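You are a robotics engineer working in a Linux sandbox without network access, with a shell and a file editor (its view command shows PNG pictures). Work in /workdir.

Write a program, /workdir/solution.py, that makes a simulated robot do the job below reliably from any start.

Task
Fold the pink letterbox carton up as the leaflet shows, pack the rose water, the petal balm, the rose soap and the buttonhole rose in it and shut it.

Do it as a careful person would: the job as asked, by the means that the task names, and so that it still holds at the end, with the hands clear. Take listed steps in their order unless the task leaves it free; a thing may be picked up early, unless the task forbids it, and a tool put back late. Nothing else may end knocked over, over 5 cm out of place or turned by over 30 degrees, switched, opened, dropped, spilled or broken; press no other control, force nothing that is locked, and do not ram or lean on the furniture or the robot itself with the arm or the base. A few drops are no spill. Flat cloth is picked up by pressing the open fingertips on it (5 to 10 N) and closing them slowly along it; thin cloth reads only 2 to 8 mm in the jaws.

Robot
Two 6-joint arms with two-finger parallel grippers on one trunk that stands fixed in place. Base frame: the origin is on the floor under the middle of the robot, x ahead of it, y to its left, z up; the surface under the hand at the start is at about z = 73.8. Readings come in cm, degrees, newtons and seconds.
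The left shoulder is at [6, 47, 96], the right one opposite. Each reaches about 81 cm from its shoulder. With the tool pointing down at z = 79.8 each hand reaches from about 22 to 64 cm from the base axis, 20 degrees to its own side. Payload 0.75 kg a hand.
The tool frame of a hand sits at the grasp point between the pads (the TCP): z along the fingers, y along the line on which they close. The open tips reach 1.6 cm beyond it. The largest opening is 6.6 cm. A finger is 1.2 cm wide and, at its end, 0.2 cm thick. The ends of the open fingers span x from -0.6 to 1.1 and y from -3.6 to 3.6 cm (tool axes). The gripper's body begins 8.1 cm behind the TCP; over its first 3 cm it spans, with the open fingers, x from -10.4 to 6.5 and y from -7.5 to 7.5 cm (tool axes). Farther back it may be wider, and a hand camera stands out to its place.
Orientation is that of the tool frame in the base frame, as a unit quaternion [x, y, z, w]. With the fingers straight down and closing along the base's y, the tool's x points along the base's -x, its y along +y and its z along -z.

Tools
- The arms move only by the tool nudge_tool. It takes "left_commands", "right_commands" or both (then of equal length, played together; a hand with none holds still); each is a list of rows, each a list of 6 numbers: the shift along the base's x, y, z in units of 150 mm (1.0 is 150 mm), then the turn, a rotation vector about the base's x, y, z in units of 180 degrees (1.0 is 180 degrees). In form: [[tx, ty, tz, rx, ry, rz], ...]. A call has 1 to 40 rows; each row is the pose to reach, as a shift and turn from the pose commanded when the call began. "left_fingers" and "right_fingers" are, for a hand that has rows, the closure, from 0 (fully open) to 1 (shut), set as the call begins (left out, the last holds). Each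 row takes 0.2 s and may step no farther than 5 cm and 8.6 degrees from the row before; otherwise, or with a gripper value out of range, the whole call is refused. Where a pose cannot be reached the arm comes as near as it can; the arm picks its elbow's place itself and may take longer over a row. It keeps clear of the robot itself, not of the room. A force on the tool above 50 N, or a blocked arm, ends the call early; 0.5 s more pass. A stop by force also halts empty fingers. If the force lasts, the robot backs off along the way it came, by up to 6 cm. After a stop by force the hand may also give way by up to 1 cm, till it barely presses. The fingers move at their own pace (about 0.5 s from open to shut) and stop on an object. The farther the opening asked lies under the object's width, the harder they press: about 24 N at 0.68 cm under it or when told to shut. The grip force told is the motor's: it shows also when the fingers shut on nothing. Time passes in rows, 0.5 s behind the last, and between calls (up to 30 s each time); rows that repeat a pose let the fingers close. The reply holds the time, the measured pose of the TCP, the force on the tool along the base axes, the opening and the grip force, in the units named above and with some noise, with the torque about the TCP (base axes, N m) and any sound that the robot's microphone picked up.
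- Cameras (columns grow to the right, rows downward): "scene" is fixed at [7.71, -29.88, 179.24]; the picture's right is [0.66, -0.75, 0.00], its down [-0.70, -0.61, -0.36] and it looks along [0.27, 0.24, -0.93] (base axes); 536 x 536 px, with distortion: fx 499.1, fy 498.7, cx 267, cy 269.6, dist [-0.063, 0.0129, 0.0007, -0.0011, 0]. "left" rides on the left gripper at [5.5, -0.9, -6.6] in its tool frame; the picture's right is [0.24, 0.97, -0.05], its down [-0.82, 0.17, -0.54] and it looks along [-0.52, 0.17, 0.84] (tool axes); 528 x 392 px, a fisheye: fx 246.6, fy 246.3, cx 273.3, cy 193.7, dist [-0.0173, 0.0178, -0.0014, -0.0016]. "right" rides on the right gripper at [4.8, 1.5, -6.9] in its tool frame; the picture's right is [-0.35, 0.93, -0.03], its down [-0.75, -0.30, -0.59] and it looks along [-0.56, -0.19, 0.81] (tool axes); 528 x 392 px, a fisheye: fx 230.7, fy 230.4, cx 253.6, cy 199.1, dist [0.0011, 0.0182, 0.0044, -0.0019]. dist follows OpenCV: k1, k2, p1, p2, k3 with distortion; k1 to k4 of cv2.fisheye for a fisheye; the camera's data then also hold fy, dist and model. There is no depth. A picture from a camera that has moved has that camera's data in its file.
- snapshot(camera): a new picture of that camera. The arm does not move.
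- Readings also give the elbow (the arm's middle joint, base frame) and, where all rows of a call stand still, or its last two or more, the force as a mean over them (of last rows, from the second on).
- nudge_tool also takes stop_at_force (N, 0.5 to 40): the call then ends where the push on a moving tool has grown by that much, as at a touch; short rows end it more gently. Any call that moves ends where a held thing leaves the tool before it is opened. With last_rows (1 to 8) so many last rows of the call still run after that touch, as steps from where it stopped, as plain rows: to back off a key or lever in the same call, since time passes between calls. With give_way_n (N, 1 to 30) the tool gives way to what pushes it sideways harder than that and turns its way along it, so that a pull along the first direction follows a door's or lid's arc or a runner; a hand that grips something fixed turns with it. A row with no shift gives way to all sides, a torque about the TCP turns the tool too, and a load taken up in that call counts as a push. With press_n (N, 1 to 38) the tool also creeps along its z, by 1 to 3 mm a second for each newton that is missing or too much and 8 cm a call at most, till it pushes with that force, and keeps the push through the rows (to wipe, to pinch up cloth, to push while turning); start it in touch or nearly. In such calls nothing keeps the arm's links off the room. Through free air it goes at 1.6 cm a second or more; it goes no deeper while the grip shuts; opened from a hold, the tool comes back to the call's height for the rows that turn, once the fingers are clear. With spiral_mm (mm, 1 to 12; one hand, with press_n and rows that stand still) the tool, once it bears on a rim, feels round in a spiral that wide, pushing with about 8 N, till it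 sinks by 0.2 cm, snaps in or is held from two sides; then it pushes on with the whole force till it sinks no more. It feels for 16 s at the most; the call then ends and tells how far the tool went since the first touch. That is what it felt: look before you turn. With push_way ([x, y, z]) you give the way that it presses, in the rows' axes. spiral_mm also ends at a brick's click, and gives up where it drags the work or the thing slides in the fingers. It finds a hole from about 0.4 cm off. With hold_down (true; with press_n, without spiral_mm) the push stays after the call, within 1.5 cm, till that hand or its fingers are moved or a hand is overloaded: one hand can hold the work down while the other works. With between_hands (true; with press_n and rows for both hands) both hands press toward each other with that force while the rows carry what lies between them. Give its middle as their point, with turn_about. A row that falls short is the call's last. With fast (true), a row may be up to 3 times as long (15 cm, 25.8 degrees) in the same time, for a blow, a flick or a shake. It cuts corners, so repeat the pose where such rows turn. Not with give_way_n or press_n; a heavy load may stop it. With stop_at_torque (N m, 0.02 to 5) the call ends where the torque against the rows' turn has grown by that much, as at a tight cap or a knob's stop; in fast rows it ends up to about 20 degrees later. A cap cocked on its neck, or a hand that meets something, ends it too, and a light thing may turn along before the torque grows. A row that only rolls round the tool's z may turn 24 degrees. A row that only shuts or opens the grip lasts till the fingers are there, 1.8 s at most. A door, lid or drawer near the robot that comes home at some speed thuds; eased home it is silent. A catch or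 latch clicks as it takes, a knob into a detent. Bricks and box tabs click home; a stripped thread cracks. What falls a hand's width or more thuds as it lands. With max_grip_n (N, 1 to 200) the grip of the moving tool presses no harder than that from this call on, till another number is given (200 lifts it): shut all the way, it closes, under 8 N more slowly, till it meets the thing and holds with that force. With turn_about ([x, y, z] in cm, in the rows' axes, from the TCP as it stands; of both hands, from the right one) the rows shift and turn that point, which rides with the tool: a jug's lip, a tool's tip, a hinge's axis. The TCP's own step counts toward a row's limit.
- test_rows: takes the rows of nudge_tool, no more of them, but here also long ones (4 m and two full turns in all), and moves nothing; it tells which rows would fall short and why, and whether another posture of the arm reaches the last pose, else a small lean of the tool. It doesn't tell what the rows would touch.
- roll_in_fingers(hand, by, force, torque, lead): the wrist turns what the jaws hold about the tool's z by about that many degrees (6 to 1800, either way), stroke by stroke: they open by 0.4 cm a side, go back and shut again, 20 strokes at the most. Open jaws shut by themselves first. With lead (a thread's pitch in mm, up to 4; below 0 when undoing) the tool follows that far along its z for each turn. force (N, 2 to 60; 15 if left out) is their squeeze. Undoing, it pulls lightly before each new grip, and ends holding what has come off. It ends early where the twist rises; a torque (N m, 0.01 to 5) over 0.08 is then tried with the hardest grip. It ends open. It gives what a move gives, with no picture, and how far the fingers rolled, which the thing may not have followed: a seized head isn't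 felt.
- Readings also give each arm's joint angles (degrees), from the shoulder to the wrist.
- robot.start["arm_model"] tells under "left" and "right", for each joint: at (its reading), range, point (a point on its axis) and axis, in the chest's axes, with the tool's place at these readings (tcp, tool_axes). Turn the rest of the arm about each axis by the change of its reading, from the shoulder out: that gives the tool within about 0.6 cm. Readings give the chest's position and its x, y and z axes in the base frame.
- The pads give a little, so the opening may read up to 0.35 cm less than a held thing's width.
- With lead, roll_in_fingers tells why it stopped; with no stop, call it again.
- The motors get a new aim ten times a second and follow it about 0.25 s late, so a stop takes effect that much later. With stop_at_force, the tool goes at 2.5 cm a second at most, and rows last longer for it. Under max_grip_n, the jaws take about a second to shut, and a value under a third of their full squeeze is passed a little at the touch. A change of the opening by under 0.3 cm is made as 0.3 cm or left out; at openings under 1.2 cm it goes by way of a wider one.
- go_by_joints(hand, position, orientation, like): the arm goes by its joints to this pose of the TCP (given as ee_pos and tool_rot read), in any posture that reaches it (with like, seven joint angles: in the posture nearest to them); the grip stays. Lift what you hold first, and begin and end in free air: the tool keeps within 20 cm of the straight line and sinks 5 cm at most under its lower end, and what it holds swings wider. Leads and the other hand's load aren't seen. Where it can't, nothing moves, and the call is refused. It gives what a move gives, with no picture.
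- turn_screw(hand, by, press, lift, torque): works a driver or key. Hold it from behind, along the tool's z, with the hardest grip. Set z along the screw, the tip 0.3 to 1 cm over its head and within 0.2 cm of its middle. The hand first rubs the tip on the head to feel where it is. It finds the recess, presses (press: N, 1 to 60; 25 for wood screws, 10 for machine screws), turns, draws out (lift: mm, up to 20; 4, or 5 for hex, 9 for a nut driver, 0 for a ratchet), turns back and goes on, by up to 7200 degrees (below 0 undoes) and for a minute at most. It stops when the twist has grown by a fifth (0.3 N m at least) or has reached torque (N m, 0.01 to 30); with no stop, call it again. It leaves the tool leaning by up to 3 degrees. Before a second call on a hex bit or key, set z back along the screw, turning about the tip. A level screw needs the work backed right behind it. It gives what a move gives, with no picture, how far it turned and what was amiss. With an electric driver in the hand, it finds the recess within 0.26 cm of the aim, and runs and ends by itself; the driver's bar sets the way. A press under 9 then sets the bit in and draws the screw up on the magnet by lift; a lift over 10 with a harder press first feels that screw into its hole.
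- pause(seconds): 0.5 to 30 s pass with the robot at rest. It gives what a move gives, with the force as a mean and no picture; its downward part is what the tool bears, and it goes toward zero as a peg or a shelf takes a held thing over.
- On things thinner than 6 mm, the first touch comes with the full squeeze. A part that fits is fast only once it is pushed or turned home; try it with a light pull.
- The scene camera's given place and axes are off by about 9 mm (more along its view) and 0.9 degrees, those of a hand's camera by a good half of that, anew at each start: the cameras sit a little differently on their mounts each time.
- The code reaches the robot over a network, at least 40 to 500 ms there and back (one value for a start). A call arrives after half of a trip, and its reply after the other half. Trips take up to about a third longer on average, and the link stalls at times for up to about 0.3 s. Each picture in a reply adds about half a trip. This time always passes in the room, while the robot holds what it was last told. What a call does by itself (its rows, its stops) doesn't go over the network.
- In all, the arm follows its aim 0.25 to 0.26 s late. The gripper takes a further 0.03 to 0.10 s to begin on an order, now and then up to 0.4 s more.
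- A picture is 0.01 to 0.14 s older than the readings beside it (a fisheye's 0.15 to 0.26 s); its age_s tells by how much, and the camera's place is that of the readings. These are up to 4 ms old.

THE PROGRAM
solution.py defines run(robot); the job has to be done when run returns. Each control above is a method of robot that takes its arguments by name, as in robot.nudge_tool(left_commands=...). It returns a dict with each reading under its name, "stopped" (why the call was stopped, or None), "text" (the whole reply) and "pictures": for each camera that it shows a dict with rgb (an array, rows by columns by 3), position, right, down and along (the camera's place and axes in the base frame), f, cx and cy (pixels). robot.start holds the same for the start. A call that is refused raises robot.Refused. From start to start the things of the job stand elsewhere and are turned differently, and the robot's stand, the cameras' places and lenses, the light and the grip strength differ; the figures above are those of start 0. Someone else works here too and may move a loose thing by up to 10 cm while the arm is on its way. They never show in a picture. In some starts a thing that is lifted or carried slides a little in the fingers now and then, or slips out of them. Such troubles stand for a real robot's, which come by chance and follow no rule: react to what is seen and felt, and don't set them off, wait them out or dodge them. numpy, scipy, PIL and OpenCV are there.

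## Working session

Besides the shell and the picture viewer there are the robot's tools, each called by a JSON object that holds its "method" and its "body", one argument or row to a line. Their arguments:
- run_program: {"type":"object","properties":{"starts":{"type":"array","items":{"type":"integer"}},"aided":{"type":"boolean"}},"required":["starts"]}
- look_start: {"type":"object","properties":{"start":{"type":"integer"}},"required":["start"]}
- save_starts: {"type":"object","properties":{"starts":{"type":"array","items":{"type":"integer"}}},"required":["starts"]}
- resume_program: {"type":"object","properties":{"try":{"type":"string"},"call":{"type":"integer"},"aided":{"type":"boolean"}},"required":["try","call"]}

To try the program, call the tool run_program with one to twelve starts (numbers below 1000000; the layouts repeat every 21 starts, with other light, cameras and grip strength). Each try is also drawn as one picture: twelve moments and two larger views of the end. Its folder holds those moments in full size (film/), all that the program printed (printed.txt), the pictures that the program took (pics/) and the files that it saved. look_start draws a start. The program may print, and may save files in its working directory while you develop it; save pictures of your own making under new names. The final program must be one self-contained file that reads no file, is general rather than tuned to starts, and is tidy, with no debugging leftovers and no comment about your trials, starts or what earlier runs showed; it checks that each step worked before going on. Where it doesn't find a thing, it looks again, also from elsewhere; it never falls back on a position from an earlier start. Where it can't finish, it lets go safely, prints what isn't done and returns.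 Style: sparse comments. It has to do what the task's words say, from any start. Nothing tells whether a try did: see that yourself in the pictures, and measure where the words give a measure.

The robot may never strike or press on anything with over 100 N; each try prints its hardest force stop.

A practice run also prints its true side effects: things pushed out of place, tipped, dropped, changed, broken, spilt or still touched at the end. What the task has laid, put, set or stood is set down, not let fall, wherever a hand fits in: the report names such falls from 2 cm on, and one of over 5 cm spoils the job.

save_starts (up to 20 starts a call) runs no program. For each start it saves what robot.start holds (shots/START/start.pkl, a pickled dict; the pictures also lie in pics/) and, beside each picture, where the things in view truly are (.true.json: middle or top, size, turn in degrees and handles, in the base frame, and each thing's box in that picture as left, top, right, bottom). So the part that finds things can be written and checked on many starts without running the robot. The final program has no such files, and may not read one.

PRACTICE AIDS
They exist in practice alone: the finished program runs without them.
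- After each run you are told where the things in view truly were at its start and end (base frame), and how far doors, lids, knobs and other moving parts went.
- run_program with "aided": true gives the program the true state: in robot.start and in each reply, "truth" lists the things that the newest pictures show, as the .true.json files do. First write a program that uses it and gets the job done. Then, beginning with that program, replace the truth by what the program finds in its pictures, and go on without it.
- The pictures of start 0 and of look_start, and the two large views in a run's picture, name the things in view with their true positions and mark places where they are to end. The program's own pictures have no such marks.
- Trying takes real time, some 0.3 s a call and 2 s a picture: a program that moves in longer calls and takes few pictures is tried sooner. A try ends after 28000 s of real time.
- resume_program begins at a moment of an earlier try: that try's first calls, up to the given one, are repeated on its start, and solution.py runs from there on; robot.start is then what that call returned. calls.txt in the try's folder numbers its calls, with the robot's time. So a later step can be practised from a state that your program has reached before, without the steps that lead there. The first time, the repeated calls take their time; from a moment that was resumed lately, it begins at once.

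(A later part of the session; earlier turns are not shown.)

{"method": "run_program", "body": {
  "starts": [4208,6313,8402,8404,8405,8406,8408,8409,8410,8412,8414,8418]
}}

```text
start 4208: the program ran to its end; ended at 1135 s after 456 calls; force stops 0; side effects: none; picture: runs/114_start4208/film.png
truly, at the start (base frame, cm): pink letterbox carton middle [44.7, -16.4, 75.0], turned 42.0 degrees; rose water middle [30.3, -37.9, 76.1], turned -108.0 degrees; pink letterbox carton inside top [44.6, -16.2, 75.1], turned 42.0 degrees; petal balm middle [71.2, 18.6, 76.1], turned -24.0 degrees; rose soap middle [54.5, 38.4, 76.0], turned 159.0 degrees; buttonhole rose middle [41.5, -48.6, 77.4], turned -125.0 degrees; pink letterbox carton right lid wing middle [39.1, 7.5, 75.0], turned to 0.0 degrees (shut 90.0, open 0.0); pink letterbox carton lid middle [30.6, -0.7, 75.0], turned to -0.0 degrees (shut 90.0, open 0.0); pink letterbox carton lid flap middle [24.0, 6.7, 75.0], turned to -0.0 degrees (shut 90.0, open 0.0); pink letterbox carton right back ear middle [47.0, 0.2, 75.0], turned to 0.0 degrees (shut 90.0, open 0.0); pink letterbox carton back wall middle [37.5, -8.3, 75.0], turned to -0.0 degrees (shut 90.0, open 0.0); pink letterbox carton left side middle [35.2, -24.9, 75.0], turned to 0.0 degrees (shut 90.0, open 0.0); pink letterbox carton left lid wing middle [21.6, -8.3, 75.0], turned to 0.0 degrees (shut 90.0, open 0.0); pink letterbox carton left back ear middle [28.0, -16.9, 75.0], turned to 0.0 degrees (shut 90.0, open 0.0); pink letterbox carton left front ear middle [42.4, -32.9, 75.0], turned to -0.0 degrees (shut 90.0, open 0.0); pink letterbox carton right side middle [54.2, -7.8, 75.0], turned to -0.0 degrees (shut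 90.0, open 0.0)
truly, at the end (base frame, cm): pink letterbox carton wall top middle [43.8, -8.1, 80.3], turned to 91.0 degrees (shut 90.0, open 0.0); pink letterbox carton front wall middle [43.8, -8.5, 77.6], turned to 89.5 degrees (shut 90.0, open 0.0); pink letterbox carton inner wall middle [43.8, -7.8, 77.6], turned to 88.3 degrees (shut 90.0, open 0.0); pink letterbox carton lid flap middle [43.7, -7.3, 77.6], turned to 85.9 degrees (shut 90.0, open 0.0); pink letterbox carton back wall middle [41.9, 7.9, 77.6], turned to 87.8 degrees (shut 90.0, open 0.0); pink letterbox carton lid middle [42.8, 0.4, 80.0], turned to 93.9 degrees (shut 90.0, open 0.0); pink letterbox carton right side middle [53.0, 0.8, 77.6], turned to 89.6 degrees (shut 90.0, open 0.0); pink letterbox carton left lid wing middle [33.4, -1.0, 78.0], turned to 95.7 degrees (shut 90.0, open 0.0); pink letterbox carton left side middle [32.8, -1.5, 77.6], turned to 89.6 degrees (shut 90.0, open 0.0); leaflet middle [81.4, -26.6, 88.1], turned -91.0 degrees
truly, parts that move: pink letterbox carton right lid wing turns from 90 (shut) to 0 (open) degrees: 0 at the start, 0 to 167.9 on the way, 97 at the end; pink letterbox carton lid turns from 90 (shut) to 0 (open) degrees: -0 at the start, -0.1 to 93.9 on the way, 93.9 at the end; pink letterbox carton lid flap turns from 90 (shut) to 0 (open) degrees: -0 at the start, -17.3 to 121.8 on the way, 85.9 at the end; pink letterbox carton right back ear turns from 90 (shut) to 0 (open) degrees: 0 at the start, -68.9 to 157.5 on the way, 90.6 at the end; pink letterbox carton back wall turns from 90 (shut) to 0 (open) degrees: -0 at the start, -0.2 to 90.5 on the way, 87.8 at the end; pink letterbox carton left side turns from 90 (shut) to 0 (open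) degrees: 0 at the start, 0 to 159.5 on the way, 89.6 at the end; pink letterbox carton left lid wing turns from 90 (shut) to 0 (open) degrees: 0 at the start, 0 to 166.3 on the way, 95.7 at the end; pink letterbox carton left back ear turns from 90 (shut) to 0 (open) degrees: 0 at the start, -73.9 to 160.8 on the way, 89.8 at the end
The carton is folded, packed and shut.

start 6313: the program ran to its end; ended at 1038 s after 458 calls; force stops 0; side effects: none; picture: runs/114_start6313/film.png
truly, at the start (base frame, cm): pink letterbox carton middle [41.9, 3.8, 74.9], turned -169.0 degrees; rose water middle [43.1, -36.2, 76.2], turned -99.0 degrees; pink letterbox carton inside top [41.9, 3.6, 75.1], turned -169.0 degrees; petal balm middle [59.1, 27.6, 76.1], turned 41.0 degrees; rose soap middle [26.5, 28.4, 75.8], turned -141.0 degrees; buttonhole rose middle [57.6, -31.2, 77.6], turned -117.0 degrees; pink letterbox carton right front ear middle [27.3, 11.9, 74.9], turned to -0.0 degrees (shut 90.0, open 0.0); pink letterbox carton wall top middle [39.3, 17.4, 74.9], turned to -0.0 degrees (shut 90.0, open 0.0); pink letterbox carton front wall middle [39.8, 14.4, 74.9], turned to -0.0 degrees (shut 90.0, open 0.0); pink letterbox carton inner wall middle [38.7, 20.3, 74.9], turned to -0.0 degrees (shut 90.0, open 0.0); pink letterbox carton right back ear middle [31.3, -9.2, 74.9], turned to 0.0 degrees (shut 90.0, open 0.0); pink letterbox carton right lid wing middle [34.4, -19.5, 74.9], turned to 0.0 degrees (shut 90.0, open 0.0); pink letterbox carton right side middle [29.3, 1.4, 74.9], turned to 0.0 degrees (shut 90.0, open 0.0); pink letterbox carton back wall middle [43.9, -6.8, 74.9], turned to -0.0 degrees (shut 90.0, open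 0.0); pink letterbox carton lid middle [45.9, -16.9, 74.9], turned to -0.0 degrees (shut 90.0, open 0.0); pink letterbox carton left front ear middle [52.4, 16.8, 74.9], turned to -0.0 degrees (shut 90.0, open 0.0)
truly, at the end (base frame, cm): pink letterbox carton middle [42.8, 1.3, 74.9], turned 172.0 degrees; pink letterbox carton wall top middle [43.9, 9.1, 80.2], turned to 91.0 degrees (shut 90.0, open 0.0); pink letterbox carton front wall middle [44.0, 9.4, 77.6], turned to 89.5 degrees (shut 90.0, open 0.0); pink letterbox carton inner wall middle [43.9, 8.7, 77.6], turned to 88.2 degrees (shut 90.0, open 0.0); pink letterbox carton lid flap middle [43.8, 8.3, 77.6], turned to 86.0 degrees (shut 90.0, open 0.0); pink letterbox carton back wall middle [41.6, -6.9, 77.6], turned to 87.7 degrees (shut 90.0, open 0.0); pink letterbox carton lid middle [42.7, 0.6, 80.0], turned to 93.8 degrees (shut 90.0, open 0.0); pink letterbox carton left side middle [52.8, -0.2, 77.6], turned to 89.8 degrees (shut 90.0, open 0.0); pink letterbox carton right lid wing middle [33.4, 2.3, 78.0], turned to 96.8 degrees (shut 90.0, open 0.0); pink letterbox carton right side middle [32.7, 2.8, 77.6], turned to 89.7 degrees (shut 90.0, open 0.0); leaflet middle [72.9, 0.7, 88.1], turned -80.0 degrees
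truly, parts that move: pink letterbox carton right front ear turns from 90 (shut) to 0 (open) degrees: -0 at the start, -68.2 to 151.2 on the way, 89.6 at the end; pink letterbox carton wall top turns from 90 (shut) to 0 (open) degrees: -0 at the start, -0 to 96.8 on the way, 91 at the end; pink letterbox carton front wall turns from 90 (shut) to 0 (open) degrees: -0 at the start, -0 to 90.5 on the way, 89.5 at the end; pink letterbox carton inner wall turns from 90 (shut) to 0 (open) degrees: -0 at the start, -0 to 112.5 on the way, 88.2 at the end; pink letterbox carton right back ear turns from 90 (shut) to 0 (open) degrees: 0 at the start, -73.3 to 149.8 on the way, 89.5 at the end; pink letterbox carton right lid wing turns from 90 (shut) to 0 (open) degrees: 0 at the start, 0 to 168.5 on the way, 96.8 at the end; pink letterbox carton right side turns from 90 (shut) to 0 (open) degrees: 0 at the start, 0 to 159.4 on the way, 89.7 at the end; pink letterbox carton back wall turns from 90 (shut) to 0 (open) degrees: -0 at the start, -0.6 to 90.5 on the way, 87.7 at the end
The carton is folded, packed and shut.

start 8402: the program ran to its end; ended at 1079 s after 459 calls; force stops 0; side effects: none; picture: runs/114_start8402/film.png
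truly, at the start (base frame, cm): pink letterbox carton middle [42.8, 0.6, 74.7], turned 142.0 degrees; rose water middle [31.5, 31.8, 75.8], turned -146.0 degrees; pink letterbox carton inside top [42.7, 0.5, 74.9], turned 142.0 degrees; petal balm middle [44.8, 26.7, 75.7], turned 89.0 degrees; rose soap middle [26.9, -43.3, 75.6], turned 26.0 degrees; buttonhole rose middle [43.1, -35.9, 77.1], turned -128.0 degrees; pink letterbox carton lid middle [29.9, -16.1, 74.7], turned to 0.0 degrees (shut 90.0, open 0.0); pink letterbox carton right lid wing middle [20.4, -9.2, 74.7], turned to 0.0 degrees (shut 90.0, open 0.0); pink letterbox carton right side middle [32.7, 8.5, 74.7], turned to 0.0 degrees (shut 90.0, open 0.0); pink letterbox carton back wall middle [36.2, -7.9, 74.7], turned to -0.0 degrees (shut 90.0, open 0.0); pink letterbox carton lid flap middle [23.9, -23.9, 74.7], turned to 0.0 degrees (shut 90.0, open 0.0); pink letterbox carton right back ear middle [26.1, -0.1, 74.7], turned to 0.0 degrees (shut 90.0, open 0.0); pink letterbox carton right front ear middle [39.3, 17.0, 74.7], turned to -0.0 degrees (shut 90.0, open 0.0); pink letterbox carton left lid wing middle [39.0, -23.5, 74.7], turned to 0.0 degrees (shut 90.0, open 0.0); pink letterbox carton left back ear middle [46.4, -15.7, 74.7], turned to 0.0 degrees (shut 90.0, open 0.0); pink letterbox carton front wall middle [49.4, 9.2, 74.7], turned to -0.0 degrees (shut 90.0, open 0.0)
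truly, at the end (base frame, cm): pink letterbox carton wall top middle [44.0, 8.8, 80.0], turned to 91.2 degrees (shut 90.0, open 0.0); pink letterbox carton front wall middle [44.0, 9.1, 77.4], turned to 89.5 degrees (shut 90.0, open 0.0); pink letterbox carton inner wall middle [43.9, 8.4, 77.4], turned to 88.0 degrees (shut 90.0, open 0.0); pink letterbox carton lid flap middle [43.9, 8.0, 77.5], turned to 86.3 degrees (shut 90.0, open 0.0); pink letterbox carton lid middle [42.7, 0.3, 79.8], turned to 93.5 degrees (shut 90.0, open 0.0); pink letterbox carton back wall middle [41.6, -7.1, 77.4], turned to 87.7 degrees (shut 90.0, open 0.0); pink letterbox carton left side middle [52.9, -0.5, 77.4], turned to 89.6 degrees (shut 90.0, open 0.0); pink letterbox carton right lid wing middle [33.3, 2.1, 77.8], turned to 94.5 degrees (shut 90.0, open 0.0); pink letterbox carton right side middle [32.8, 2.6, 77.4], turned to 89.6 degrees (shut 90.0, open 0.0); leaflet middle [74.4, -13.1, 87.8], turned -110.0 degrees
truly, parts that move: pink letterbox carton lid turns from 90 (shut) to 0 (open) degrees: 0 at the start, -0.1 to 93.5 on the way, 93.5 at the end; pink letterbox carton right lid wing turns from 90 (shut) to 0 (open) degrees: 0 at the start, 0 to 164.4 on the way, 94.5 at the end; pink letterbox carton right side turns from 90 (shut) to 0 (open) degrees: 0 at the start, 0 to 159.3 on the way, 89.6 at the end; pink letterbox carton back wall turns from 90 (shut) to 0 (open) degrees: -0 at the start, -0.7 to 89.6 on the way, 87.7 at the end; pink letterbox carton lid flap turns from 90 (shut) to 0 (open) degrees: 0 at the start, -18.3 to 121.3 on the way, 86.3 at the end; pink letterbox carton right back ear turns from 90 (shut) to 0 (open) degrees: 0 at the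 start, -73.2 to 150.4 on the way, 89.5 at the end; pink letterbox carton right front ear turns from 90 (shut) to 0 (open) degrees: -0 at the start, -66.5 to 149.5 on the way, 89.6 at the end; pink letterbox carton left lid wing turns from 90 (shut) to 0 (open) degrees: 0 at the start, 0 to 169.4 on the way, 97.7 at the end
pack: the jaws shut to 0.03 cm
The carton is folded, packed and shut.

start 8404: the program ran to its end; ended at 952 s after 426 calls; force stops 0; side effects: none; picture: runs/114_start8404/film.png
truly, at the start (base frame, cm): pink letterbox carton middle [46.2, 5.0, 75.1], turned 179.0 degrees; rose water middle [35.2, 42.7, 76.1], turned -135.0 degrees; pink letterbox carton inside top [46.2, 4.8, 75.2], turned 179.0 degrees; petal balm middle [41.8, 27.6, 76.1], turned -15.0 degrees; rose soap middle [38.8, -44.6, 76.0], turned -132.0 degrees; buttonhole rose middle [50.9, -31.4, 77.5], turned -83.0 degrees; pink letterbox carton right front ear middle [33.6, 16.1, 75.1], turned to -0.0 degrees (shut 90.0, open 0.0); pink letterbox carton right side middle [33.4, 5.3, 75.1], turned to 0.0 degrees (shut 90.0, open 0.0); pink letterbox carton front wall middle [46.4, 15.8, 75.1], turned to -0.0 degrees (shut 90.0, open 0.0); pink letterbox carton right lid wing middle [34.0, -16.2, 75.1], turned to 0.0 degrees (shut 90.0, open 0.0); pink letterbox carton wall top middle [46.5, 18.8, 75.1], turned to -0.0 degrees (shut 90.0, open 0.0); pink letterbox carton right back ear middle [33.2, -5.4, 75.1], turned to 0.0 degrees (shut 90.0, open 0.0); pink letterbox carton inner wall middle [46.6, 21.8, 75.1], turned to -0.0 degrees (shut 90.0, open 0.0); pink letterbox carton lid middle [45.7, -16.1, 75.1], turned to 0.0 degrees (shut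 90.0, open 0.0); pink letterbox carton back wall middle [46.0, -5.8, 75.1], turned to -0.0 degrees (shut 90.0, open 0.0); pink letterbox carton lid flap middle [45.5, -25.9, 75.1], turned to 0.0 degrees (shut 90.0, open 0.0)
truly, at the end (base frame, cm): pink letterbox carton wall top middle [44.3, 8.4, 80.4], turned to 92.0 degrees (shut 90.0, open 0.0); pink letterbox carton front wall middle [44.3, 8.7, 77.7], turned to 89.5 degrees (shut 90.0, open 0.0); pink letterbox carton lid flap middle [44.2, 7.5, 78.3], turned to 87.8 degrees (shut 90.0, open 0.0); pink letterbox carton inner wall middle [44.2, 8.0, 77.7], turned to 87.3 degrees (shut 90.0, open 0.0); pink letterbox carton back wall middle [41.9, -7.6, 77.7], turned to 87.6 degrees (shut 90.0, open 0.0); pink letterbox carton lid middle [43.0, -0.1, 80.4], turned to 91.9 degrees (shut 90.0, open 0.0); pink letterbox carton right lid wing middle [33.6, 1.7, 78.4], turned to 94.5 degrees (shut 90.0, open 0.0); pink letterbox carton left side middle [53.2, -0.9, 77.7], turned to 89.7 degrees (shut 90.0, open 0.0); pink letterbox carton right side middle [33.1, 2.1, 77.7], turned to 89.7 degrees (shut 90.0, open 0.0); leaflet middle [78.3, 5.4, 88.2], turned -95.0 degrees
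truly, parts that move: pink letterbox carton right front ear turns from 90 (shut) to 0 (open) degrees: -0 at the start, -66.7 to 148.9 on the way, 89.6 at the end; pink letterbox carton right side turns from 90 (shut) to 0 (open) degrees: 0 at the start, 0 to 159.4 on the way, 89.7 at the end; pink letterbox carton front wall turns from 90 (shut) to 0 (open) degrees: -0 at the start, -0 to 90.6 on the way, 89.5 at the end; pink letterbox carton right lid wing turns from 90 (shut) to 0 (open) degrees: 0 at the start, 0 to 164.6 on the way, 94.5 at the end; pink letterbox carton wall top turns from 90 (shut) to 0 (open) degrees: -0 at the start, -0 to 97.8 on the way, 92 at the end; pink letterbox carton right back ear turns from 90 (shut) to 0 (open) degrees: 0 at the start, -73.3 to 159.6 on the way, 91.6 at the end; pink letterbox carton inner wall turns from 90 (shut) to 0 (open) degrees: -0 at the start, -0 to 103.9 on the way, 87.3 at the end; pink letterbox carton lid turns from 90 (shut) to 0 (open) degrees: 0 at the start, -0.1 to 91.9 on the way, 91.9 at the end
make room: the jaws shut to 0.0 cm
The carton is folded, packed and shut.

start 8405: the program ran to its end; ended at 1154 s after 509 calls; force stops 0; side effects: none; picture: runs/114_start8405/film.png
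truly, at the start (base frame, cm): pink letterbox carton middle [46.7, 16.4, 75.1], turned -176.0 degrees; rose water middle [43.8, 45.6, 76.3], turned -16.0 degrees; pink letterbox carton inside top [46.7, 16.2, 75.2], turned -176.0 degrees; petal balm middle [42.4, -26.8, 76.2], turned 101.0 degrees; rose soap middle [34.4, 42.5, 76.1], turned -104.0 degrees; buttonhole rose middle [68.0, -11.1, 77.6], turned -90.0 degrees; pink letterbox carton right lid wing middle [36.5, -5.8, 75.1], turned to 0.0 degrees (shut 90.0, open 0.0); pink letterbox carton right back ear middle [34.7, 4.8, 75.1], turned to 0.0 degrees (shut 90.0, open 0.0); pink letterbox carton lid middle [48.2, -4.7, 75.1], turned to 0.0 degrees (shut 90.0, open 0.0); pink letterbox carton lid flap middle [48.9, -14.5, 75.1], turned to 0.0 degrees (shut 90.0, open 0.0); pink letterbox carton back wall middle [47.4, 5.6, 75.1], turned to -0.0 degrees (shut 90.0, open 0.0); pink letterbox carton inner wall middle [45.5, 33.1, 75.1], turned to -0.0 degrees (shut 90.0, open 0.0); pink letterbox carton wall top middle [45.7, 30.2, 75.1], turned to -0.0 degrees (shut 90.0, open 0.0); pink letterbox carton front wall middle [45.9, 27.2, 75.1], turned to -0.0 degrees (shut 90.0, open 0.0); pink letterbox carton right side middle [33.9, 15.5, 75.1], turned to 0.0 degrees (shut 90.0, open 0.0); pink letterbox carton right front ear middle [33.1, 26.2, 75.1], turned to -0.0 degrees (shut 90.0, open 0.0)
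truly, at the end (base frame, cm): pink letterbox carton middle [42.9, -0.4, 75.1], turned 171.0 degrees; pink letterbox carton wall top middle [44.2, 7.3, 80.4], turned to 85.5 degrees (shut 90.0, open 0.0); pink letterbox carton front wall middle [44.2, 7.7, 77.8], turned to 89.5 degrees (shut 90.0, open 0.0); pink letterbox carton inner wall middle [44.1, 7.0, 77.8], turned to 93.7 degrees (shut 90.0, open 0.0); pink letterbox carton lid flap middle [44.0, 6.6, 77.7], turned to 87.3 degrees (shut 90.0, open 0.0); pink letterbox carton back wall middle [41.6, -8.5, 77.8], turned to 88.9 degrees (shut 90.0, open 0.0); pink letterbox carton lid middle [42.8, -1.0, 80.2], turned to 92.7 degrees (shut 90.0, open 0.0); pink letterbox carton right lid wing middle [33.5, 0.8, 78.1], turned to 95.1 degrees (shut 90.0, open 0.0); pink letterbox carton left side middle [53.0, -2.0, 77.8], turned to 89.5 degrees (shut 90.0, open 0.0); pink letterbox carton right side middle [32.9, 1.2, 77.8], turned to 89.5 degrees (shut 90.0, open 0.0); leaflet middle [82.5, 18.4, 88.2], turned -96.0 degrees
truly, parts that move: pink letterbox carton right lid wing turns from 90 (shut) to 0 (open) degrees: 0 at the start, -0.2 to 165.4 on the way, 95.1 at the end; pink letterbox carton right back ear turns from 90 (shut) to 0 (open) degrees: 0 at the start, -73.9 to 157.7 on the way, 90.6 at the end; pink letterbox carton lid turns from 90 (shut) to 0 (open) degrees: 0 at the start, 0 to 92.7 on the way, 92.7 at the end; pink letterbox carton lid flap turns from 90 (shut) to 0 (open) degrees: 0 at the start, -19 to 121.6 on the way, 87.3 at the end; pink letterbox carton back wall turns from 90 (shut) to 0 (open) degrees: -0 at the start, -0.1 to 90.5 on the way, 88.9 at the end; pink letterbox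 carton inner wall turns from 90 (shut) to 0 (open) degrees: -0 at the start, -0 to 119 on the way, 93.7 at the end; pink letterbox carton wall top turns from 90 (shut) to 0 (open) degrees: -0 at the start, -0 to 90.4 on the way, 85.5 at the end; pink letterbox carton front wall turns from 90 (shut) to 0 (open) degrees: -0 at the start, -0 to 90.5 on the way, 89.5 at the end
The carton is folded, packed and shut.

start 8406: the program ran to its end; ended at 1222 s after 541 calls; force stops 0; side effects: none; picture: runs/114_start8406/film.png
truly, at the start (base frame, cm): pink letterbox carton middle [43.1, -16.2, 75.0], turned -5.0 degrees; rose water middle [67.7, 18.5, 76.1], turned 51.0 degrees; pink letterbox carton inside top [43.1, -16.0, 75.1], turned -5.0 degrees; petal balm middle [27.4, -35.7, 76.1], turned -78.0 degrees; rose soap middle [33.7, 18.3, 75.9], turned -154.0 degrees; buttonhole rose middle [40.9, -50.9, 77.4], turned -90.0 degrees; pink letterbox carton left lid wing middle [33.4, 6.3, 75.0], turned to 0.0 degrees (shut 90.0, open 0.0); pink letterbox carton left back ear middle [31.3, -4.3, 75.0], turned to 0.0 degrees (shut 90.0, open 0.0); pink letterbox carton lid middle [45.1, 4.8, 75.0], turned to 0.0 degrees (shut 90.0, open 0.0); pink letterbox carton back wall middle [44.1, -5.4, 75.0], turned to -0.0 degrees (shut 90.0, open 0.0); pink letterbox carton lid flap middle [46.0, 14.6, 75.0], turned to 0.0 degrees (shut 90.0, open 0.0); pink letterbox carton left side middle [30.3, -15.0, 75.0], turned to 0.0 degrees (shut 90.0, open 0.0); pink letterbox carton right lid wing middle [56.8, 4.0, 75.0], turned to 0.0 degrees (shut 90.0, open 0.0); pink letterbox carton right back ear middle [56.8, -6.7, 75.0], turned to 0.0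 degrees (shut 90.0, open 0.0); pink letterbox carton inner wall middle [41.5, -32.9, 75.0], turned to -0.0 degrees (shut 90.0, open 0.0); pink letterbox carton wall top middle [41.7, -30.0, 75.0], turned to -0.0 degrees (shut 90.0, open 0.0)
truly, at the end (base frame, cm): pink letterbox carton wall top middle [43.8, -8.1, 80.3], turned to 91.6 degrees (shut 90.0, open 0.0); pink letterbox carton front wall middle [43.8, -8.5, 77.7], turned to 89.5 degrees (shut 90.0, open 0.0); pink letterbox carton inner wall middle [43.7, -7.8, 77.7], turned to 87.6 degrees (shut 90.0, open 0.0); pink letterbox carton lid flap middle [43.6, -7.3, 77.7], turned to 86.0 degrees (shut 90.0, open 0.0); pink letterbox carton back wall middle [41.4, 7.8, 77.7], turned to 87.7 degrees (shut 90.0, open 0.0); pink letterbox carton lid middle [42.5, 0.3, 80.1], turned to 93.8 degrees (shut 90.0, open 0.0); pink letterbox carton left lid wing middle [33.2, -1.3, 78.0], turned to 96.1 degrees (shut 90.0, open 0.0); pink letterbox carton right side middle [52.7, 1.1, 77.7], turned to 89.6 degrees (shut 90.0, open 0.0); pink letterbox carton left side middle [32.6, -1.8, 77.7], turned to 89.7 degrees (shut 90.0, open 0.0); leaflet middle [70.6, -25.3, 88.1], turned -102.0 degrees
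truly, parts that move: pink letterbox carton left lid wing turns from 90 (shut) to 0 (open) degrees: 0 at the start, 0 to 167 on the way, 96.1 at the end; pink letterbox carton left back ear turns from 90 (shut) to 0 (open) degrees: 0 at the start, -73 to 154.1 on the way, 89.6 at the end; pink letterbox carton lid turns from 90 (shut) to 0 (open) degrees: 0 at the start, 0 to 93.8 on the way, 93.8 at the end; pink letterbox carton back wall turns from 90 (shut) to 0 (open) degrees: -0 at the start, -0 to 90.2 on the way, 87.7 at the end; pink letterbox carton lid flap turns from 90 (shut) to 0 (open) degrees: 0 at the start, -15.6 to 121.1 on the way, 86 at the end; pink letterbox carton left side turns from 90 (shut) to 0 (open) degrees: 0 at the start, 0 to 159.3 on the way, 89.7 at the end; pink letterbox carton right lid wing turns from 90 (shut) to 0 (open) degrees: 0 at the start, 0 to 167.2 on the way, 96.4 at the end; pink letterbox carton right back ear turns from 90 (shut) to 0 (open) degrees: 0 at the start, -69.8 to 159.9 on the way, 91.1 at the end
The carton is folded, packed and shut.

start 8408: the program ran to its end; ended at 996 s after 461 calls; force stops 0; side effects: none; picture: runs/114_start8408/film.png
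truly, at the start (base frame, cm): pink letterbox carton middle [44.7, -16.4, 75.0], turned 42.0 degrees; rose water middle [30.3, -37.9, 76.1], turned -108.0 degrees; pink letterbox carton inside top [44.6, -16.2, 75.1], turned 42.0 degrees; petal balm middle [71.2, 18.6, 76.1], turned -24.0 degrees; rose soap middle [54.5, 38.4, 76.0], turned 159.0 degrees; buttonhole rose middle [41.5, -48.6, 77.4], turned -125.0 degrees; pink letterbox carton right lid wing middle [39.1, 7.4, 75.0], turned to 0.0 degrees (shut 90.0, open 0.0); pink letterbox carton lid middle [30.6, -0.7, 75.0], turned to -0.0 degrees (shut 90.0, open 0.0); pink letterbox carton lid flap middle [24.0, 6.6, 75.0], turned to -0.0 degrees (shut 90.0, open 0.0); pink letterbox carton right back ear middle [47.0, 0.2, 75.0], turned to 0.0 degrees (shut 90.0, open 0.0); pink letterbox carton back wall middle [37.5, -8.3, 75.0], turned to -0.0 degrees (shut 90.0, open 0.0); pink letterbox carton left lid wing middle [21.6, -8.3, 75.0], turned to 0.0 degrees (shut 90.0, open 0.0); pink letterbox carton right side middle [54.2, -7.8, 75.0], turned to -0.0 degrees (shut 90.0, open 0.0); pink letterbox carton left back ear middle [28.0, -16.9, 75.0], turned to 0.0 degrees (shut 90.0, open 0.0); pink letterbox carton left side middle [35.2, -24.9, 75.0], turned to 0.0 degrees (shut 90.0, open 0.0); pink letterbox carton left front ear middle [42.4, -32.9, 75.0], turned to -0.0 degrees (shut 90.0, open 0.0)
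truly, at the end (base frame, cm): pink letterbox carton middle [42.8, -0.4, 75.0], turned 8.0 degrees; pink letterbox carton wall top middle [43.9, -8.1, 80.3], turned to 91.6 degrees (shut 90.0, open 0.0); pink letterbox carton front wall middle [44.0, -8.5, 77.6], turned to 89.5 degrees (shut 90.0, open 0.0); pink letterbox carton lid flap middle [43.8, -7.3, 78.1], turned to 87.7 degrees (shut 90.0, open 0.0); pink letterbox carton inner wall middle [43.9, -7.8, 77.6], turned to 87.6 degrees (shut 90.0, open 0.0); pink letterbox carton back wall middle [41.7, 7.8, 77.6], turned to 87.7 degrees (shut 90.0, open 0.0); pink letterbox carton lid middle [42.7, 0.3, 80.3], turned to 92.0 degrees (shut 90.0, open 0.0); pink letterbox carton right side middle [52.9, 1.1, 77.6], turned to 89.7 degrees (shut 90.0, open 0.0); pink letterbox carton left lid wing middle [33.4, -1.3, 78.3], turned to 96.8 degrees (shut 90.0, open 0.0); pink letterbox carton left side middle [32.8, -1.8, 77.6], turned to 89.7 degrees (shut 90.0, open 0.0); leaflet middle [81.4, -26.6, 88.1], turned -91.0 degrees
truly, parts that move: pink letterbox carton right lid wing turns from 90 (shut) to 0 (open) degrees: 0 at the start, 0 to 169.7 on the way, 97.8 at the end; pink letterbox carton lid turns from 90 (shut) to 0 (open) degrees: -0 at the start, -0.2 to 92 on the way, 92 at the end; pink letterbox carton lid flap turns from 90 (shut) to 0 (open) degrees: -0 at the start, -17.4 to 122.3 on the way, 87.7 at the end; pink letterbox carton right back ear turns from 90 (shut) to 0 (open) degrees: 0 at the start, -68.7 to 159.8 on the way, 91.7 at the end; pink letterbox carton back wall turns from 90 (shut) to 0 (open) degrees: -0 at the start, -0.1 to 90.5 on the way, 87.7 at the end; pink letterbox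 carton left lid wing turns from 90 (shut) to 0 (open) degrees: 0 at the start, 0 to 168.3 on the way, 96.8 at the end; pink letterbox carton right side turns from 90 (shut) to 0 (open) degrees: -0 at the start, -0 to 157.9 on the way, 89.7 at the end; pink letterbox carton left back ear turns from 90 (shut) to 0 (open) degrees: 0 at the start, -74.9 to 160.9 on the way, 91 at the end
The carton is folded, packed and shut.

start 8409: the program ran to its end; ended at 1086 s after 470 calls; force stops 0; side effects: none; picture: runs/114_start8409/film.png
truly, at the start (base frame, cm): pink letterbox carton middle [42.8, -3.1, 74.4], turned 163.0 degrees; rose water middle [53.7, 34.4, 75.5], turned -56.0 degrees; pink letterbox carton inside top [42.7, -3.2, 74.5], turned 163.0 degrees; petal balm middle [45.5, -41.1, 75.3], turned 11.0 degrees; rose soap middle [30.5, 31.4, 75.3], turned 170.0 degrees; buttonhole rose middle [58.3, -35.6, 77.0], turned -98.0 degrees; pink letterbox carton right front ear middle [33.6, 10.9, 74.4], turned to -0.0 degrees (shut 90.0, open 0.0); pink letterbox carton right side middle [30.5, 0.6, 74.4], turned to 0.0 degrees (shut 90.0, open 0.0); pink letterbox carton front wall middle [45.9, 7.3, 74.4], turned to -0.0 degrees (shut 90.0, open 0.0); pink letterbox carton wall top middle [46.8, 10.2, 74.4], turned to -0.0 degrees (shut 90.0, open 0.0); pink letterbox carton right lid wing middle [25.4, -20.2, 74.4], turned to 0.0 degrees (shut 90.0, open 0.0); pink letterbox carton inner wall middle [47.6, 13.0, 74.4], turned to -0.0 degrees (shut 90.0, open 0.0); pink letterbox carton right back ear middle [27.4, -9.7, 74.4], turned to 0.0 degrees (shut 90.0, open 0.0); pink letterbox carton lid middle [36.7, -23.3, 74.4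], turned to 0.0 degrees (shut 90.0, open 0.0); pink letterbox carton back wall middle [39.7, -13.4, 74.4], turned to -0.0 degrees (shut 90.0, open 0.0); pink letterbox carton lid flap middle [33.9, -32.7, 74.4], turned to 0.0 degrees (shut 90.0, open 0.0)
truly, at the end (base frame, cm): pink letterbox carton middle [43.0, 0.4, 74.4], turned 172.0 degrees; pink letterbox carton wall top middle [44.0, 8.2, 79.7], turned to 77.1 degrees (shut 90.0, open 0.0); pink letterbox carton front wall middle [44.1, 8.5, 77.0], turned to 89.6 degrees (shut 90.0, open 0.0); pink letterbox carton inner wall middle [44.0, 7.8, 77.2], turned to 101.9 degrees (shut 90.0, open 0.0); pink letterbox carton lid flap middle [43.9, 7.4, 77.0], turned to 87.4 degrees (shut 90.0, open 0.0); pink letterbox carton lid middle [42.9, -0.2, 79.5], turned to 92.6 degrees (shut 90.0, open 0.0); pink letterbox carton back wall middle [41.9, -7.7, 77.0], turned to 88.9 degrees (shut 90.0, open 0.0); pink letterbox carton right lid wing middle [33.5, 1.4, 77.4], turned to 94.7 degrees (shut 90.0, open 0.0); pink letterbox carton right side middle [32.9, 1.8, 77.0], turned to 89.5 degrees (shut 90.0, open 0.0); pink letterbox carton left side middle [53.1, -0.9, 77.0], turned to 89.5 degrees (shut 90.0, open 0.0); leaflet middle [78.2, 9.5, 87.5], turned -83.0 degrees
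truly, parts that move: pink letterbox carton right front ear turns from 90 (shut) to 0 (open) degrees: -0 at the start, -67 to 148.3 on the way, 89.6 at the end; pink letterbox carton right side turns from 90 (shut) to 0 (open) degrees: 0 at the start, 0 to 159.7 on the way, 89.5 at the end; pink letterbox carton front wall turns from 90 (shut) to 0 (open) degrees: -0 at the start, -0 to 91.1 on the way, 89.6 at the end; pink letterbox carton wall top turns from 90 (shut) to 0 (open) degrees: -0 at the start, -0 to 81.2 on the way, 77.1 at the end; pink letterbox carton right lid wing turns from 90 (shut) to 0 (open) degrees: 0 at the start, -0.1 to 165.1 on the way, 94.7 at the end; pink letterbox carton inner wall turns from 90 (shut) to 0 (open) degrees: -0 at the start, -0 to 126.6 on the way, 101.9 at the end; pink letterbox carton right back ear turns from 90 (shut) to 0 (open) degrees: 0 at the start, -74.2 to 162.8 on the way, 90.9 at the end; pink letterbox carton lid turns from 90 (shut) to 0 (open) degrees: 0 at the start, -0.2 to 92.6 on the way, 92.6 at the end
lift a side: the jaws shut to 0.75 cm
The carton is folded, packed and shut.

start 8410: the program ran to its end; ended at 1194 s after 463 calls; force stops 0; side effects: none; picture: runs/114_start8410/film.png
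truly, at the start (base frame, cm): pink letterbox carton middle [43.3, -1.1, 74.7], turned 153.0 degrees; rose water middle [41.2, 27.4, 76.0], turned 32.0 degrees; pink letterbox carton inside top [43.3, -1.2, 74.9], turned 153.0 degrees; petal balm middle [29.0, -39.1, 75.7], turned 140.0 degrees; rose soap middle [62.8, 21.4, 75.7], turned 11.0 degrees; buttonhole rose middle [50.7, -40.7, 77.4], turned -74.0 degrees; pink letterbox carton right front ear middle [36.8, 14.3, 74.7], turned to -0.0 degrees (shut 90.0, open 0.0); pink letterbox carton right side middle [31.9, 4.8, 74.7], turned to 0.0 degrees (shut 90.0, open 0.0); pink letterbox carton lid middle [33.8, -19.9, 74.7], turned to 0.0 degrees (shut 90.0, open 0.0); pink letterbox carton back wall middle [38.4, -10.7, 74.7], turned to -0.0 degrees (shut 90.0, open 0.0); pink letterbox carton left lid wing middle [44.1, -25.5, 74.7], turned to 0.0 degrees (shut 90.0, open 0.0); pink letterbox carton lid flap middle [29.3, -28.7, 74.7], turned to 0.0 degrees (shut 90.0, open 0.0); pink letterbox carton front wall middle [48.3, 8.6, 74.7], turned to -0.0 degrees (shut 90.0, open 0.0); pink letterbox carton left back ear middle [49.9, -16.4, 74.7], turned to 0.0 degrees (shut 90.0, open 0.0); pink letterbox carton right lid wing middle [23.2, -14.9, 74.7], turned to 0.0 degrees (shut 90.0, open 0.0); pink letterbox carton wall top middle [49.6, 11.3, 74.7], turned to -0.0 degrees (shut 90.0, open 0.0)
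truly, at the end (base frame, cm): pink letterbox carton middle [42.4, 0.0, 74.7], turned 171.0 degrees; pink letterbox carton wall top middle [43.7, 7.7, 80.1], turned to 88.4 degrees (shut 90.0, open 0.0); pink letterbox carton front wall middle [43.7, 8.0, 77.4], turned to 89.5 degrees (shut 90.0, open 0.0); pink letterbox carton lid flap middle [43.5, 6.9, 77.7], turned to 87.1 degrees (shut 90.0, open 0.0); pink letterbox carton inner wall middle [43.6, 7.3, 77.5], turned to 90.8 degrees (shut 90.0, open 0.0); pink letterbox carton back wall middle [41.1, -8.2, 77.4], turned to 87.6 degrees (shut 90.0, open 0.0); pink letterbox carton lid middle [42.3, -0.7, 80.0], turned to 92.7 degrees (shut 90.0, open 0.0); pink letterbox carton right lid wing middle [32.9, 1.1, 78.0], turned to 93.5 degrees (shut 90.0, open 0.0); pink letterbox carton left side middle [52.5, -1.7, 77.4], turned to 89.5 degrees (shut 90.0, open 0.0); pink letterbox carton right side middle [32.4, 1.6, 77.4], turned to 89.5 degrees (shut 90.0, open 0.0); leaflet middle [76.0, -6.0, 87.9], turned -110.0 degrees
truly, parts that move: pink letterbox carton right front ear turns from 90 (shut) to 0 (open) degrees: -0 at the start, -66.4 to 148.9 on the way, 89.6 at the end; pink letterbox carton right side turns from 90 (shut) to 0 (open) degrees: 0 at the start, 0 to 159.2 on the way, 89.5 at the end; pink letterbox carton lid turns from 90 (shut) to 0 (open) degrees: 0 at the start, 0 to 92.7 on the way, 92.7 at the end; pink letterbox carton back wall turns from 90 (shut) to 0 (open) degrees: -0 at the start, -0.1 to 90 on the way, 87.6 at the end; pink letterbox carton left lid wing turns from 90 (shut) to 0 (open) degrees: 0 at the start, 0 to 166.6 on the way, 96.3 at the end; pink letterbox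 carton lid flap turns from 90 (shut) to 0 (open) degrees: 0 at the start, -14.8 to 120.8 on the way, 87.1 at the end; pink letterbox carton front wall turns from 90 (shut) to 0 (open) degrees: -0 at the start, -0 to 90.5 on the way, 89.5 at the end; pink letterbox carton left back ear turns from 90 (shut) to 0 (open) degrees: 0 at the start, -68.7 to 159.7 on the way, 91 at the end
The carton is folded, packed and shut.

start 8412: the program ran to its end; ended at 1170 s after 457 calls; force stops 0; side effects: none; picture: runs/114_start8412/film.png
truly, at the start (base frame, cm): pink letterbox carton middle [41.9, 7.8, 74.6], turned 175.0 degrees; rose water middle [33.0, -41.8, 75.7], turned -172.0 degrees; pink letterbox carton inside top [41.9, 7.7, 74.7], turned 175.0 degrees; petal balm middle [43.8, 39.6, 75.6], turned 111.0 degrees; rose soap middle [33.0, 40.1, 75.6], turned -65.0 degrees; buttonhole rose middle [54.4, -24.3, 76.6], turned -95.0 degrees; pink letterbox carton inner wall middle [43.3, 24.5, 74.6], turned to -0.0 degrees (shut 90.0, open 0.0); pink letterbox carton wall top middle [43.1, 21.6, 74.6], turned to -0.0 degrees (shut 90.0, open 0.0); pink letterbox carton front wall middle [42.8, 18.6, 74.6], turned to -0.0 degrees (shut 90.0, open 0.0); pink letterbox carton right front ear middle [30.1, 19.6, 74.6], turned to -0.0 degrees (shut 90.0, open 0.0); pink letterbox carton left front ear middle [55.6, 17.5, 74.6], turned to -0.0 degrees (shut 90.0, open 0.0); pink letterbox carton right back ear middle [28.3, -1.8, 74.6], turned to 0.0 degrees (shut 90.0, open 0.0); pink letterbox carton right side middle [29.2, 8.9, 74.6], turned to 0.0 degrees (shut 90.0, open 0.0); pink letterbox carton right lid wing middle [28.5,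 -12.6, 74.6], turned to 0.0 degrees (shut 90.0, open 0.0); pink letterbox carton left side middle [54.7, 6.8, 74.6], turned to 0.0 degrees (shut 90.0, open 0.0); pink letterbox carton back wall middle [41.1, -3.0, 74.6], turned to -0.0 degrees (shut 90.0, open 0.0)
truly, at the end (base frame, cm): pink letterbox carton middle [42.6, -0.1, 74.6], turned 171.0 degrees; pink letterbox carton wall top middle [43.8, 7.7, 79.9], turned to 91.2 degrees (shut 90.0, open 0.0); pink letterbox carton front wall middle [43.9, 8.0, 77.2], turned to 89.5 degrees (shut 90.0, open 0.0); pink letterbox carton lid flap middle [43.7, 6.9, 77.6], turned to 87.2 degrees (shut 90.0, open 0.0); pink letterbox carton inner wall middle [43.8, 7.3, 77.3], turned to 88.0 degrees (shut 90.0, open 0.0); pink letterbox carton back wall middle [41.3, -8.3, 77.2], turned to 87.7 degrees (shut 90.0, open 0.0); pink letterbox carton lid middle [42.5, -0.8, 79.8], turned to 92.5 degrees (shut 90.0, open 0.0); pink letterbox carton right lid wing middle [33.2, 1.0, 77.8], turned to 97.3 degrees (shut 90.0, open 0.0); pink letterbox carton left side middle [52.6, -1.7, 77.2], turned to 89.7 degrees (shut 90.0, open 0.0); pink letterbox carton right side middle [32.6, 1.5, 77.2], turned to 89.7 degrees (shut 90.0, open 0.0); leaflet middle [72.4, 10.4, 87.7], turned -85.0 degrees
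truly, parts that move: pink letterbox carton inner wall turns from 90 (shut) to 0 (open) degrees: -0 at the start, -0 to 110.6 on the way, 88 at the end; pink letterbox carton wall top turns from 90 (shut) to 0 (open) degrees: -0 at the start, -0 to 97.7 on the way, 91.2 at the end; pink letterbox carton front wall turns from 90 (shut) to 0 (open) degrees: -0 at the start, -0 to 90.5 on the way, 89.5 at the end; pink letterbox carton right front ear turns from 90 (shut) to 0 (open) degrees: -0 at the start, -67.2 to 146.3 on the way, 89.6 at the end; pink letterbox carton left front ear turns from 90 (shut) to 0 (open) degrees: -0 at the start, -61.9 to 150.5 on the way, 89.6 at the end; pink letterbox carton right back ear turns from 90 (shut) to 0 (open) degrees: 0 at the start, -73.3 to 158.8 on the way, 90.1 at the end; pink letterbox carton right side turns from 90 (shut) to 0 (open) degrees: 0 at the start, 0 to 159.4 on the way, 89.7 at the end; pink letterbox carton right lid wing turns from 90 (shut) to 0 (open) degrees: 0 at the start, 0 to 168.9 on the way, 97.3 at the end
The carton is folded, packed and shut.

start 8414: the program ran to its end; ended at 1185 s after 516 calls; force stops 0; side effects: none; picture: runs/114_start8414/film.png
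truly, at the start (base frame, cm): pink letterbox carton middle [42.5, 0.4, 74.3], turned -178.0 degrees; rose water middle [43.6, 39.8, 75.5], turned 146.0 degrees; pink letterbox carton inside top [42.5, 0.3, 74.5], turned -178.0 degrees; petal balm middle [62.7, 25.8, 75.4], turned -16.0 degrees; rose soap middle [39.6, -45.1, 75.3], turned 66.0 degrees; buttonhole rose middle [39.2, -37.1, 76.2], turned 78.0 degrees; pink letterbox carton right front ear middle [29.3, 10.7, 74.3], turned to -0.0 degrees (shut 90.0, open 0.0); pink letterbox carton right lid wing middle [31.5, -21.4, 74.3], turned to 0.0 degrees (shut 90.0, open 0.0); pink letterbox carton wall top middle [42.0, 14.2, 74.3], turned to -0.0 degrees (shut 90.0, open 0.0); pink letterbox carton front wall middle [42.1, 11.2, 74.3], turned to -0.0 degrees (shut 90.0, open 0.0); pink letterbox carton inner wall middle [41.9, 17.2, 74.3], turned to -0.0 degrees (shut 90.0, open 0.0); pink letterbox carton lid middle [43.2, -20.7, 74.3], turned to 0.0 degrees (shut 90.0, open 0.0); pink letterbox carton right side middle [29.7, 0.0, 74.3], turned to 0.0 degrees (shut 90.0, open 0.0); pink letterbox carton right back ear middle [30.1, -10.8, 74.3], turned to 0.0 degrees (shut 90.0, open 0.0); pink letterbox carton lid flap middle [43.6, -30.5, 74.3], turned to 0.0 degrees (shut 90.0, open 0.0); pink letterbox carton back wall middle [42.9, -10.4, 74.3], turned to -0.0 degrees (shut 90.0, open 0.0)
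truly, at the end (base frame, cm): pink letterbox carton middle [43.2, -0.2, 74.3], turned 172.0 degrees; pink letterbox carton wall top middle [44.3, 7.5, 79.6], turned to 90.9 degrees (shut 90.0, open 0.0); pink letterbox carton front wall middle [44.3, 7.9, 77.0], turned to 89.5 degrees (shut 90.0, open 0.0); pink letterbox carton lid flap middle [44.2, 6.7, 77.5], turned to 87.5 degrees (shut 90.0, open 0.0); pink letterbox carton inner wall middle [44.2, 7.2, 77.0], turned to 88.3 degrees (shut 90.0, open 0.0); pink letterbox carton lid middle [43.1, -0.9, 79.7], turned to 92.2 degrees (shut 90.0, open 0.0); pink letterbox carton back wall middle [42.0, -8.4, 77.0], turned to 87.6 degrees (shut 90.0, open 0.0); pink letterbox carton right lid wing middle [33.7, 0.8, 77.6], turned to 94.3 degrees (shut 90.0, open 0.0); pink letterbox carton left side middle [53.2, -1.7, 77.0], turned to 89.5 degrees (shut 90.0, open 0.0); pink letterbox carton right side middle [33.1, 1.2, 77.0], turned to 89.7 degrees (shut 90.0, open 0.0); leaflet middle [75.5, -9.0, 87.5], turned -87.0 degrees
truly, parts that move: pink letterbox carton right front ear turns from 90 (shut) to 0 (open) degrees: -0 at the start, -68.5 to 146.2 on the way, 89.6 at the end; pink letterbox carton right lid wing turns from 90 (shut) to 0 (open) degrees: 0 at the start, 0 to 164 on the way, 94.3 at the end; pink letterbox carton wall top turns from 90 (shut) to 0 (open) degrees: -0 at the start, -0.1 to 98.5 on the way, 90.9 at the end; pink letterbox carton front wall turns from 90 (shut) to 0 (open) degrees: -0 at the start, -0 to 90.6 on the way, 89.5 at the end; pink letterbox carton inner wall turns from 90 (shut) to 0 (open) degrees: -0 at the start, -0.1 to 108.8 on the way, 88.3 at the end; pink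 letterbox carton lid turns from 90 (shut) to 0 (open) degrees: 0 at the start, -0.1 to 92.2 on the way, 92.2 at the end; pink letterbox carton right side turns from 90 (shut) to 0 (open) degrees: 0 at the start, 0 to 159.3 on the way, 89.7 at the end; pink letterbox carton right back ear turns from 90 (shut) to 0 (open) degrees: 0 at the start, -73.2 to 163.7 on the way, 91.9 at the end
lift a side: the jaws shut to 0.65 cm
make room: the jaws shut to 2.38 cm
The carton is folded, packed and shut.

start 8418: the program ran to its end; ended at 1033 s after 449 calls; force stops 0; side effects: none; picture: runs/114_start8418/film.png
truly, at the start (base frame, cm): pink letterbox carton middle [43.1, 5.2, 73.4], turned 168.0 degrees; rose water middle [54.3, 25.4, 74.4], turned -127.0 degrees; pink letterbox carton inside top [43.1, 5.0, 73.5], turned 168.0 degrees; petal balm middle [46.7, 34.0, 74.5], turned -74.0 degrees; rose soap middle [41.2, -40.8, 74.4], turned 105.0 degrees; buttonhole rose middle [53.7, -44.0, 75.4], turned -76.0 degrees; pink letterbox carton right side middle [30.6, 7.8, 73.4], turned to 0.0 degrees (shut 90.0, open 0.0); pink letterbox carton right front ear middle [32.8, 18.3, 73.4], turned to -0.0 degrees (shut 90.0, open 0.0); pink letterbox carton lid middle [38.8, -15.5, 73.4], turned to -0.0 degrees (shut 90.0, open 0.0); pink letterbox carton lid flap middle [36.8, -25.1, 73.4], turned to 0.0 degrees (shut 90.0, open 0.0); pink letterbox carton front wall middle [45.3, 15.8, 73.4], turned to -0.0 degrees (shut 90.0, open 0.0); pink letterbox carton wall top middle [45.9, 18.7, 73.4], turned to -0.0 degrees (shut 90.0, open 0.0); pink letterbox carton right lid wing middle [27.2, -13.4, 73.4], turned to 0.0 degrees (shut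 90.0, open 0.0); pink letterbox carton right back ear middle [28.4, -2.7, 73.4], turned to 0.0 degrees (shut 90.0, open 0.0); pink letterbox carton inner wall middle [46.5, 21.6, 73.4], turned to -0.0 degrees (shut 90.0, open 0.0); pink letterbox carton left lid wing middle [50.2, -18.2, 73.4], turned to 0.0 degrees (shut 90.0, open 0.0)
truly, at the end (base frame, cm): pink letterbox carton wall top middle [43.9, 7.9, 78.7], turned to 91.3 degrees (shut 90.0, open 0.0); pink letterbox carton front wall middle [44.0, 8.2, 76.0], turned to 89.5 degrees (shut 90.0, open 0.0); pink letterbox carton lid flap middle [43.8, 7.1, 76.5], turned to 87.5 degrees (shut 90.0, open 0.0); pink letterbox carton inner wall middle [43.9, 7.5, 76.0], turned to 88.0 degrees (shut 90.0, open 0.0); pink letterbox carton back wall middle [41.4, -8.0, 76.0], turned to 87.7 degrees (shut 90.0, open 0.0); pink letterbox carton lid middle [42.6, -0.6, 78.7], turned to 92.2 degrees (shut 90.0, open 0.0); pink letterbox carton right lid wing middle [33.2, 1.3, 76.6], turned to 94.1 degrees (shut 90.0, open 0.0); pink letterbox carton left side middle [52.7, -1.5, 76.0], turned to 89.6 degrees (shut 90.0, open 0.0); pink letterbox carton right side middle [32.6, 1.7, 76.0], turned to 89.7 degrees (shut 90.0, open 0.0); leaflet middle [75.7, 3.1, 86.5], turned -94.0 degrees
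truly, parts that move: pink letterbox carton right side turns from 90 (shut) to 0 (open) degrees: 0 at the start, 0 to 159.5 on the way, 89.7 at the end; pink letterbox carton right front ear turns from 90 (shut) to 0 (open) degrees: -0 at the start, -68.3 to 147.9 on the way, 89.6 at the end; pink letterbox carton lid turns from 90 (shut) to 0 (open) degrees: -0 at the start, -0 to 92.2 on the way, 92.2 at the end; pink letterbox carton lid flap turns from 90 (shut) to 0 (open) degrees: 0 at the start, -17.1 to 121.1 on the way, 87.5 at the end; pink letterbox carton front wall turns from 90 (shut) to 0 (open) degrees: -0 at the start, -0 to 90.5 on the way, 89.5 at the end; pink letterbox carton wall top turns from 90 (shut) to 0 (open) degrees: -0 at the start, -0 to 98.2 on the way, 91.3 at the end; pink letterbox carton right lid wing turns from 90 (shut) to 0 (open) degrees: 0 at the start, 0 to 163.8 on the way, 94.1 at the end; pink letterbox carton right back ear turns from 90 (shut) to 0 (open) degrees: 0 at the start, -73.6 to 160.9 on the way, 90 at the end
The carton is folded, packed and shut.
```

```bash
cd /workdir && ls && cat src/*.py | diff - solution.py && echo same && wc solution.py && ls -d */ | head -30
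```

```text
__pycache__
build.sh
dev
dry.sh
final.sh
n.sh
pics
runs
shots
solution.py
src
start0
t.sh
v
same
 1938 12533 94893 solution.py
__pycache__/
dev/
pics/
runs/
shots/
src/
start0/
v/
```

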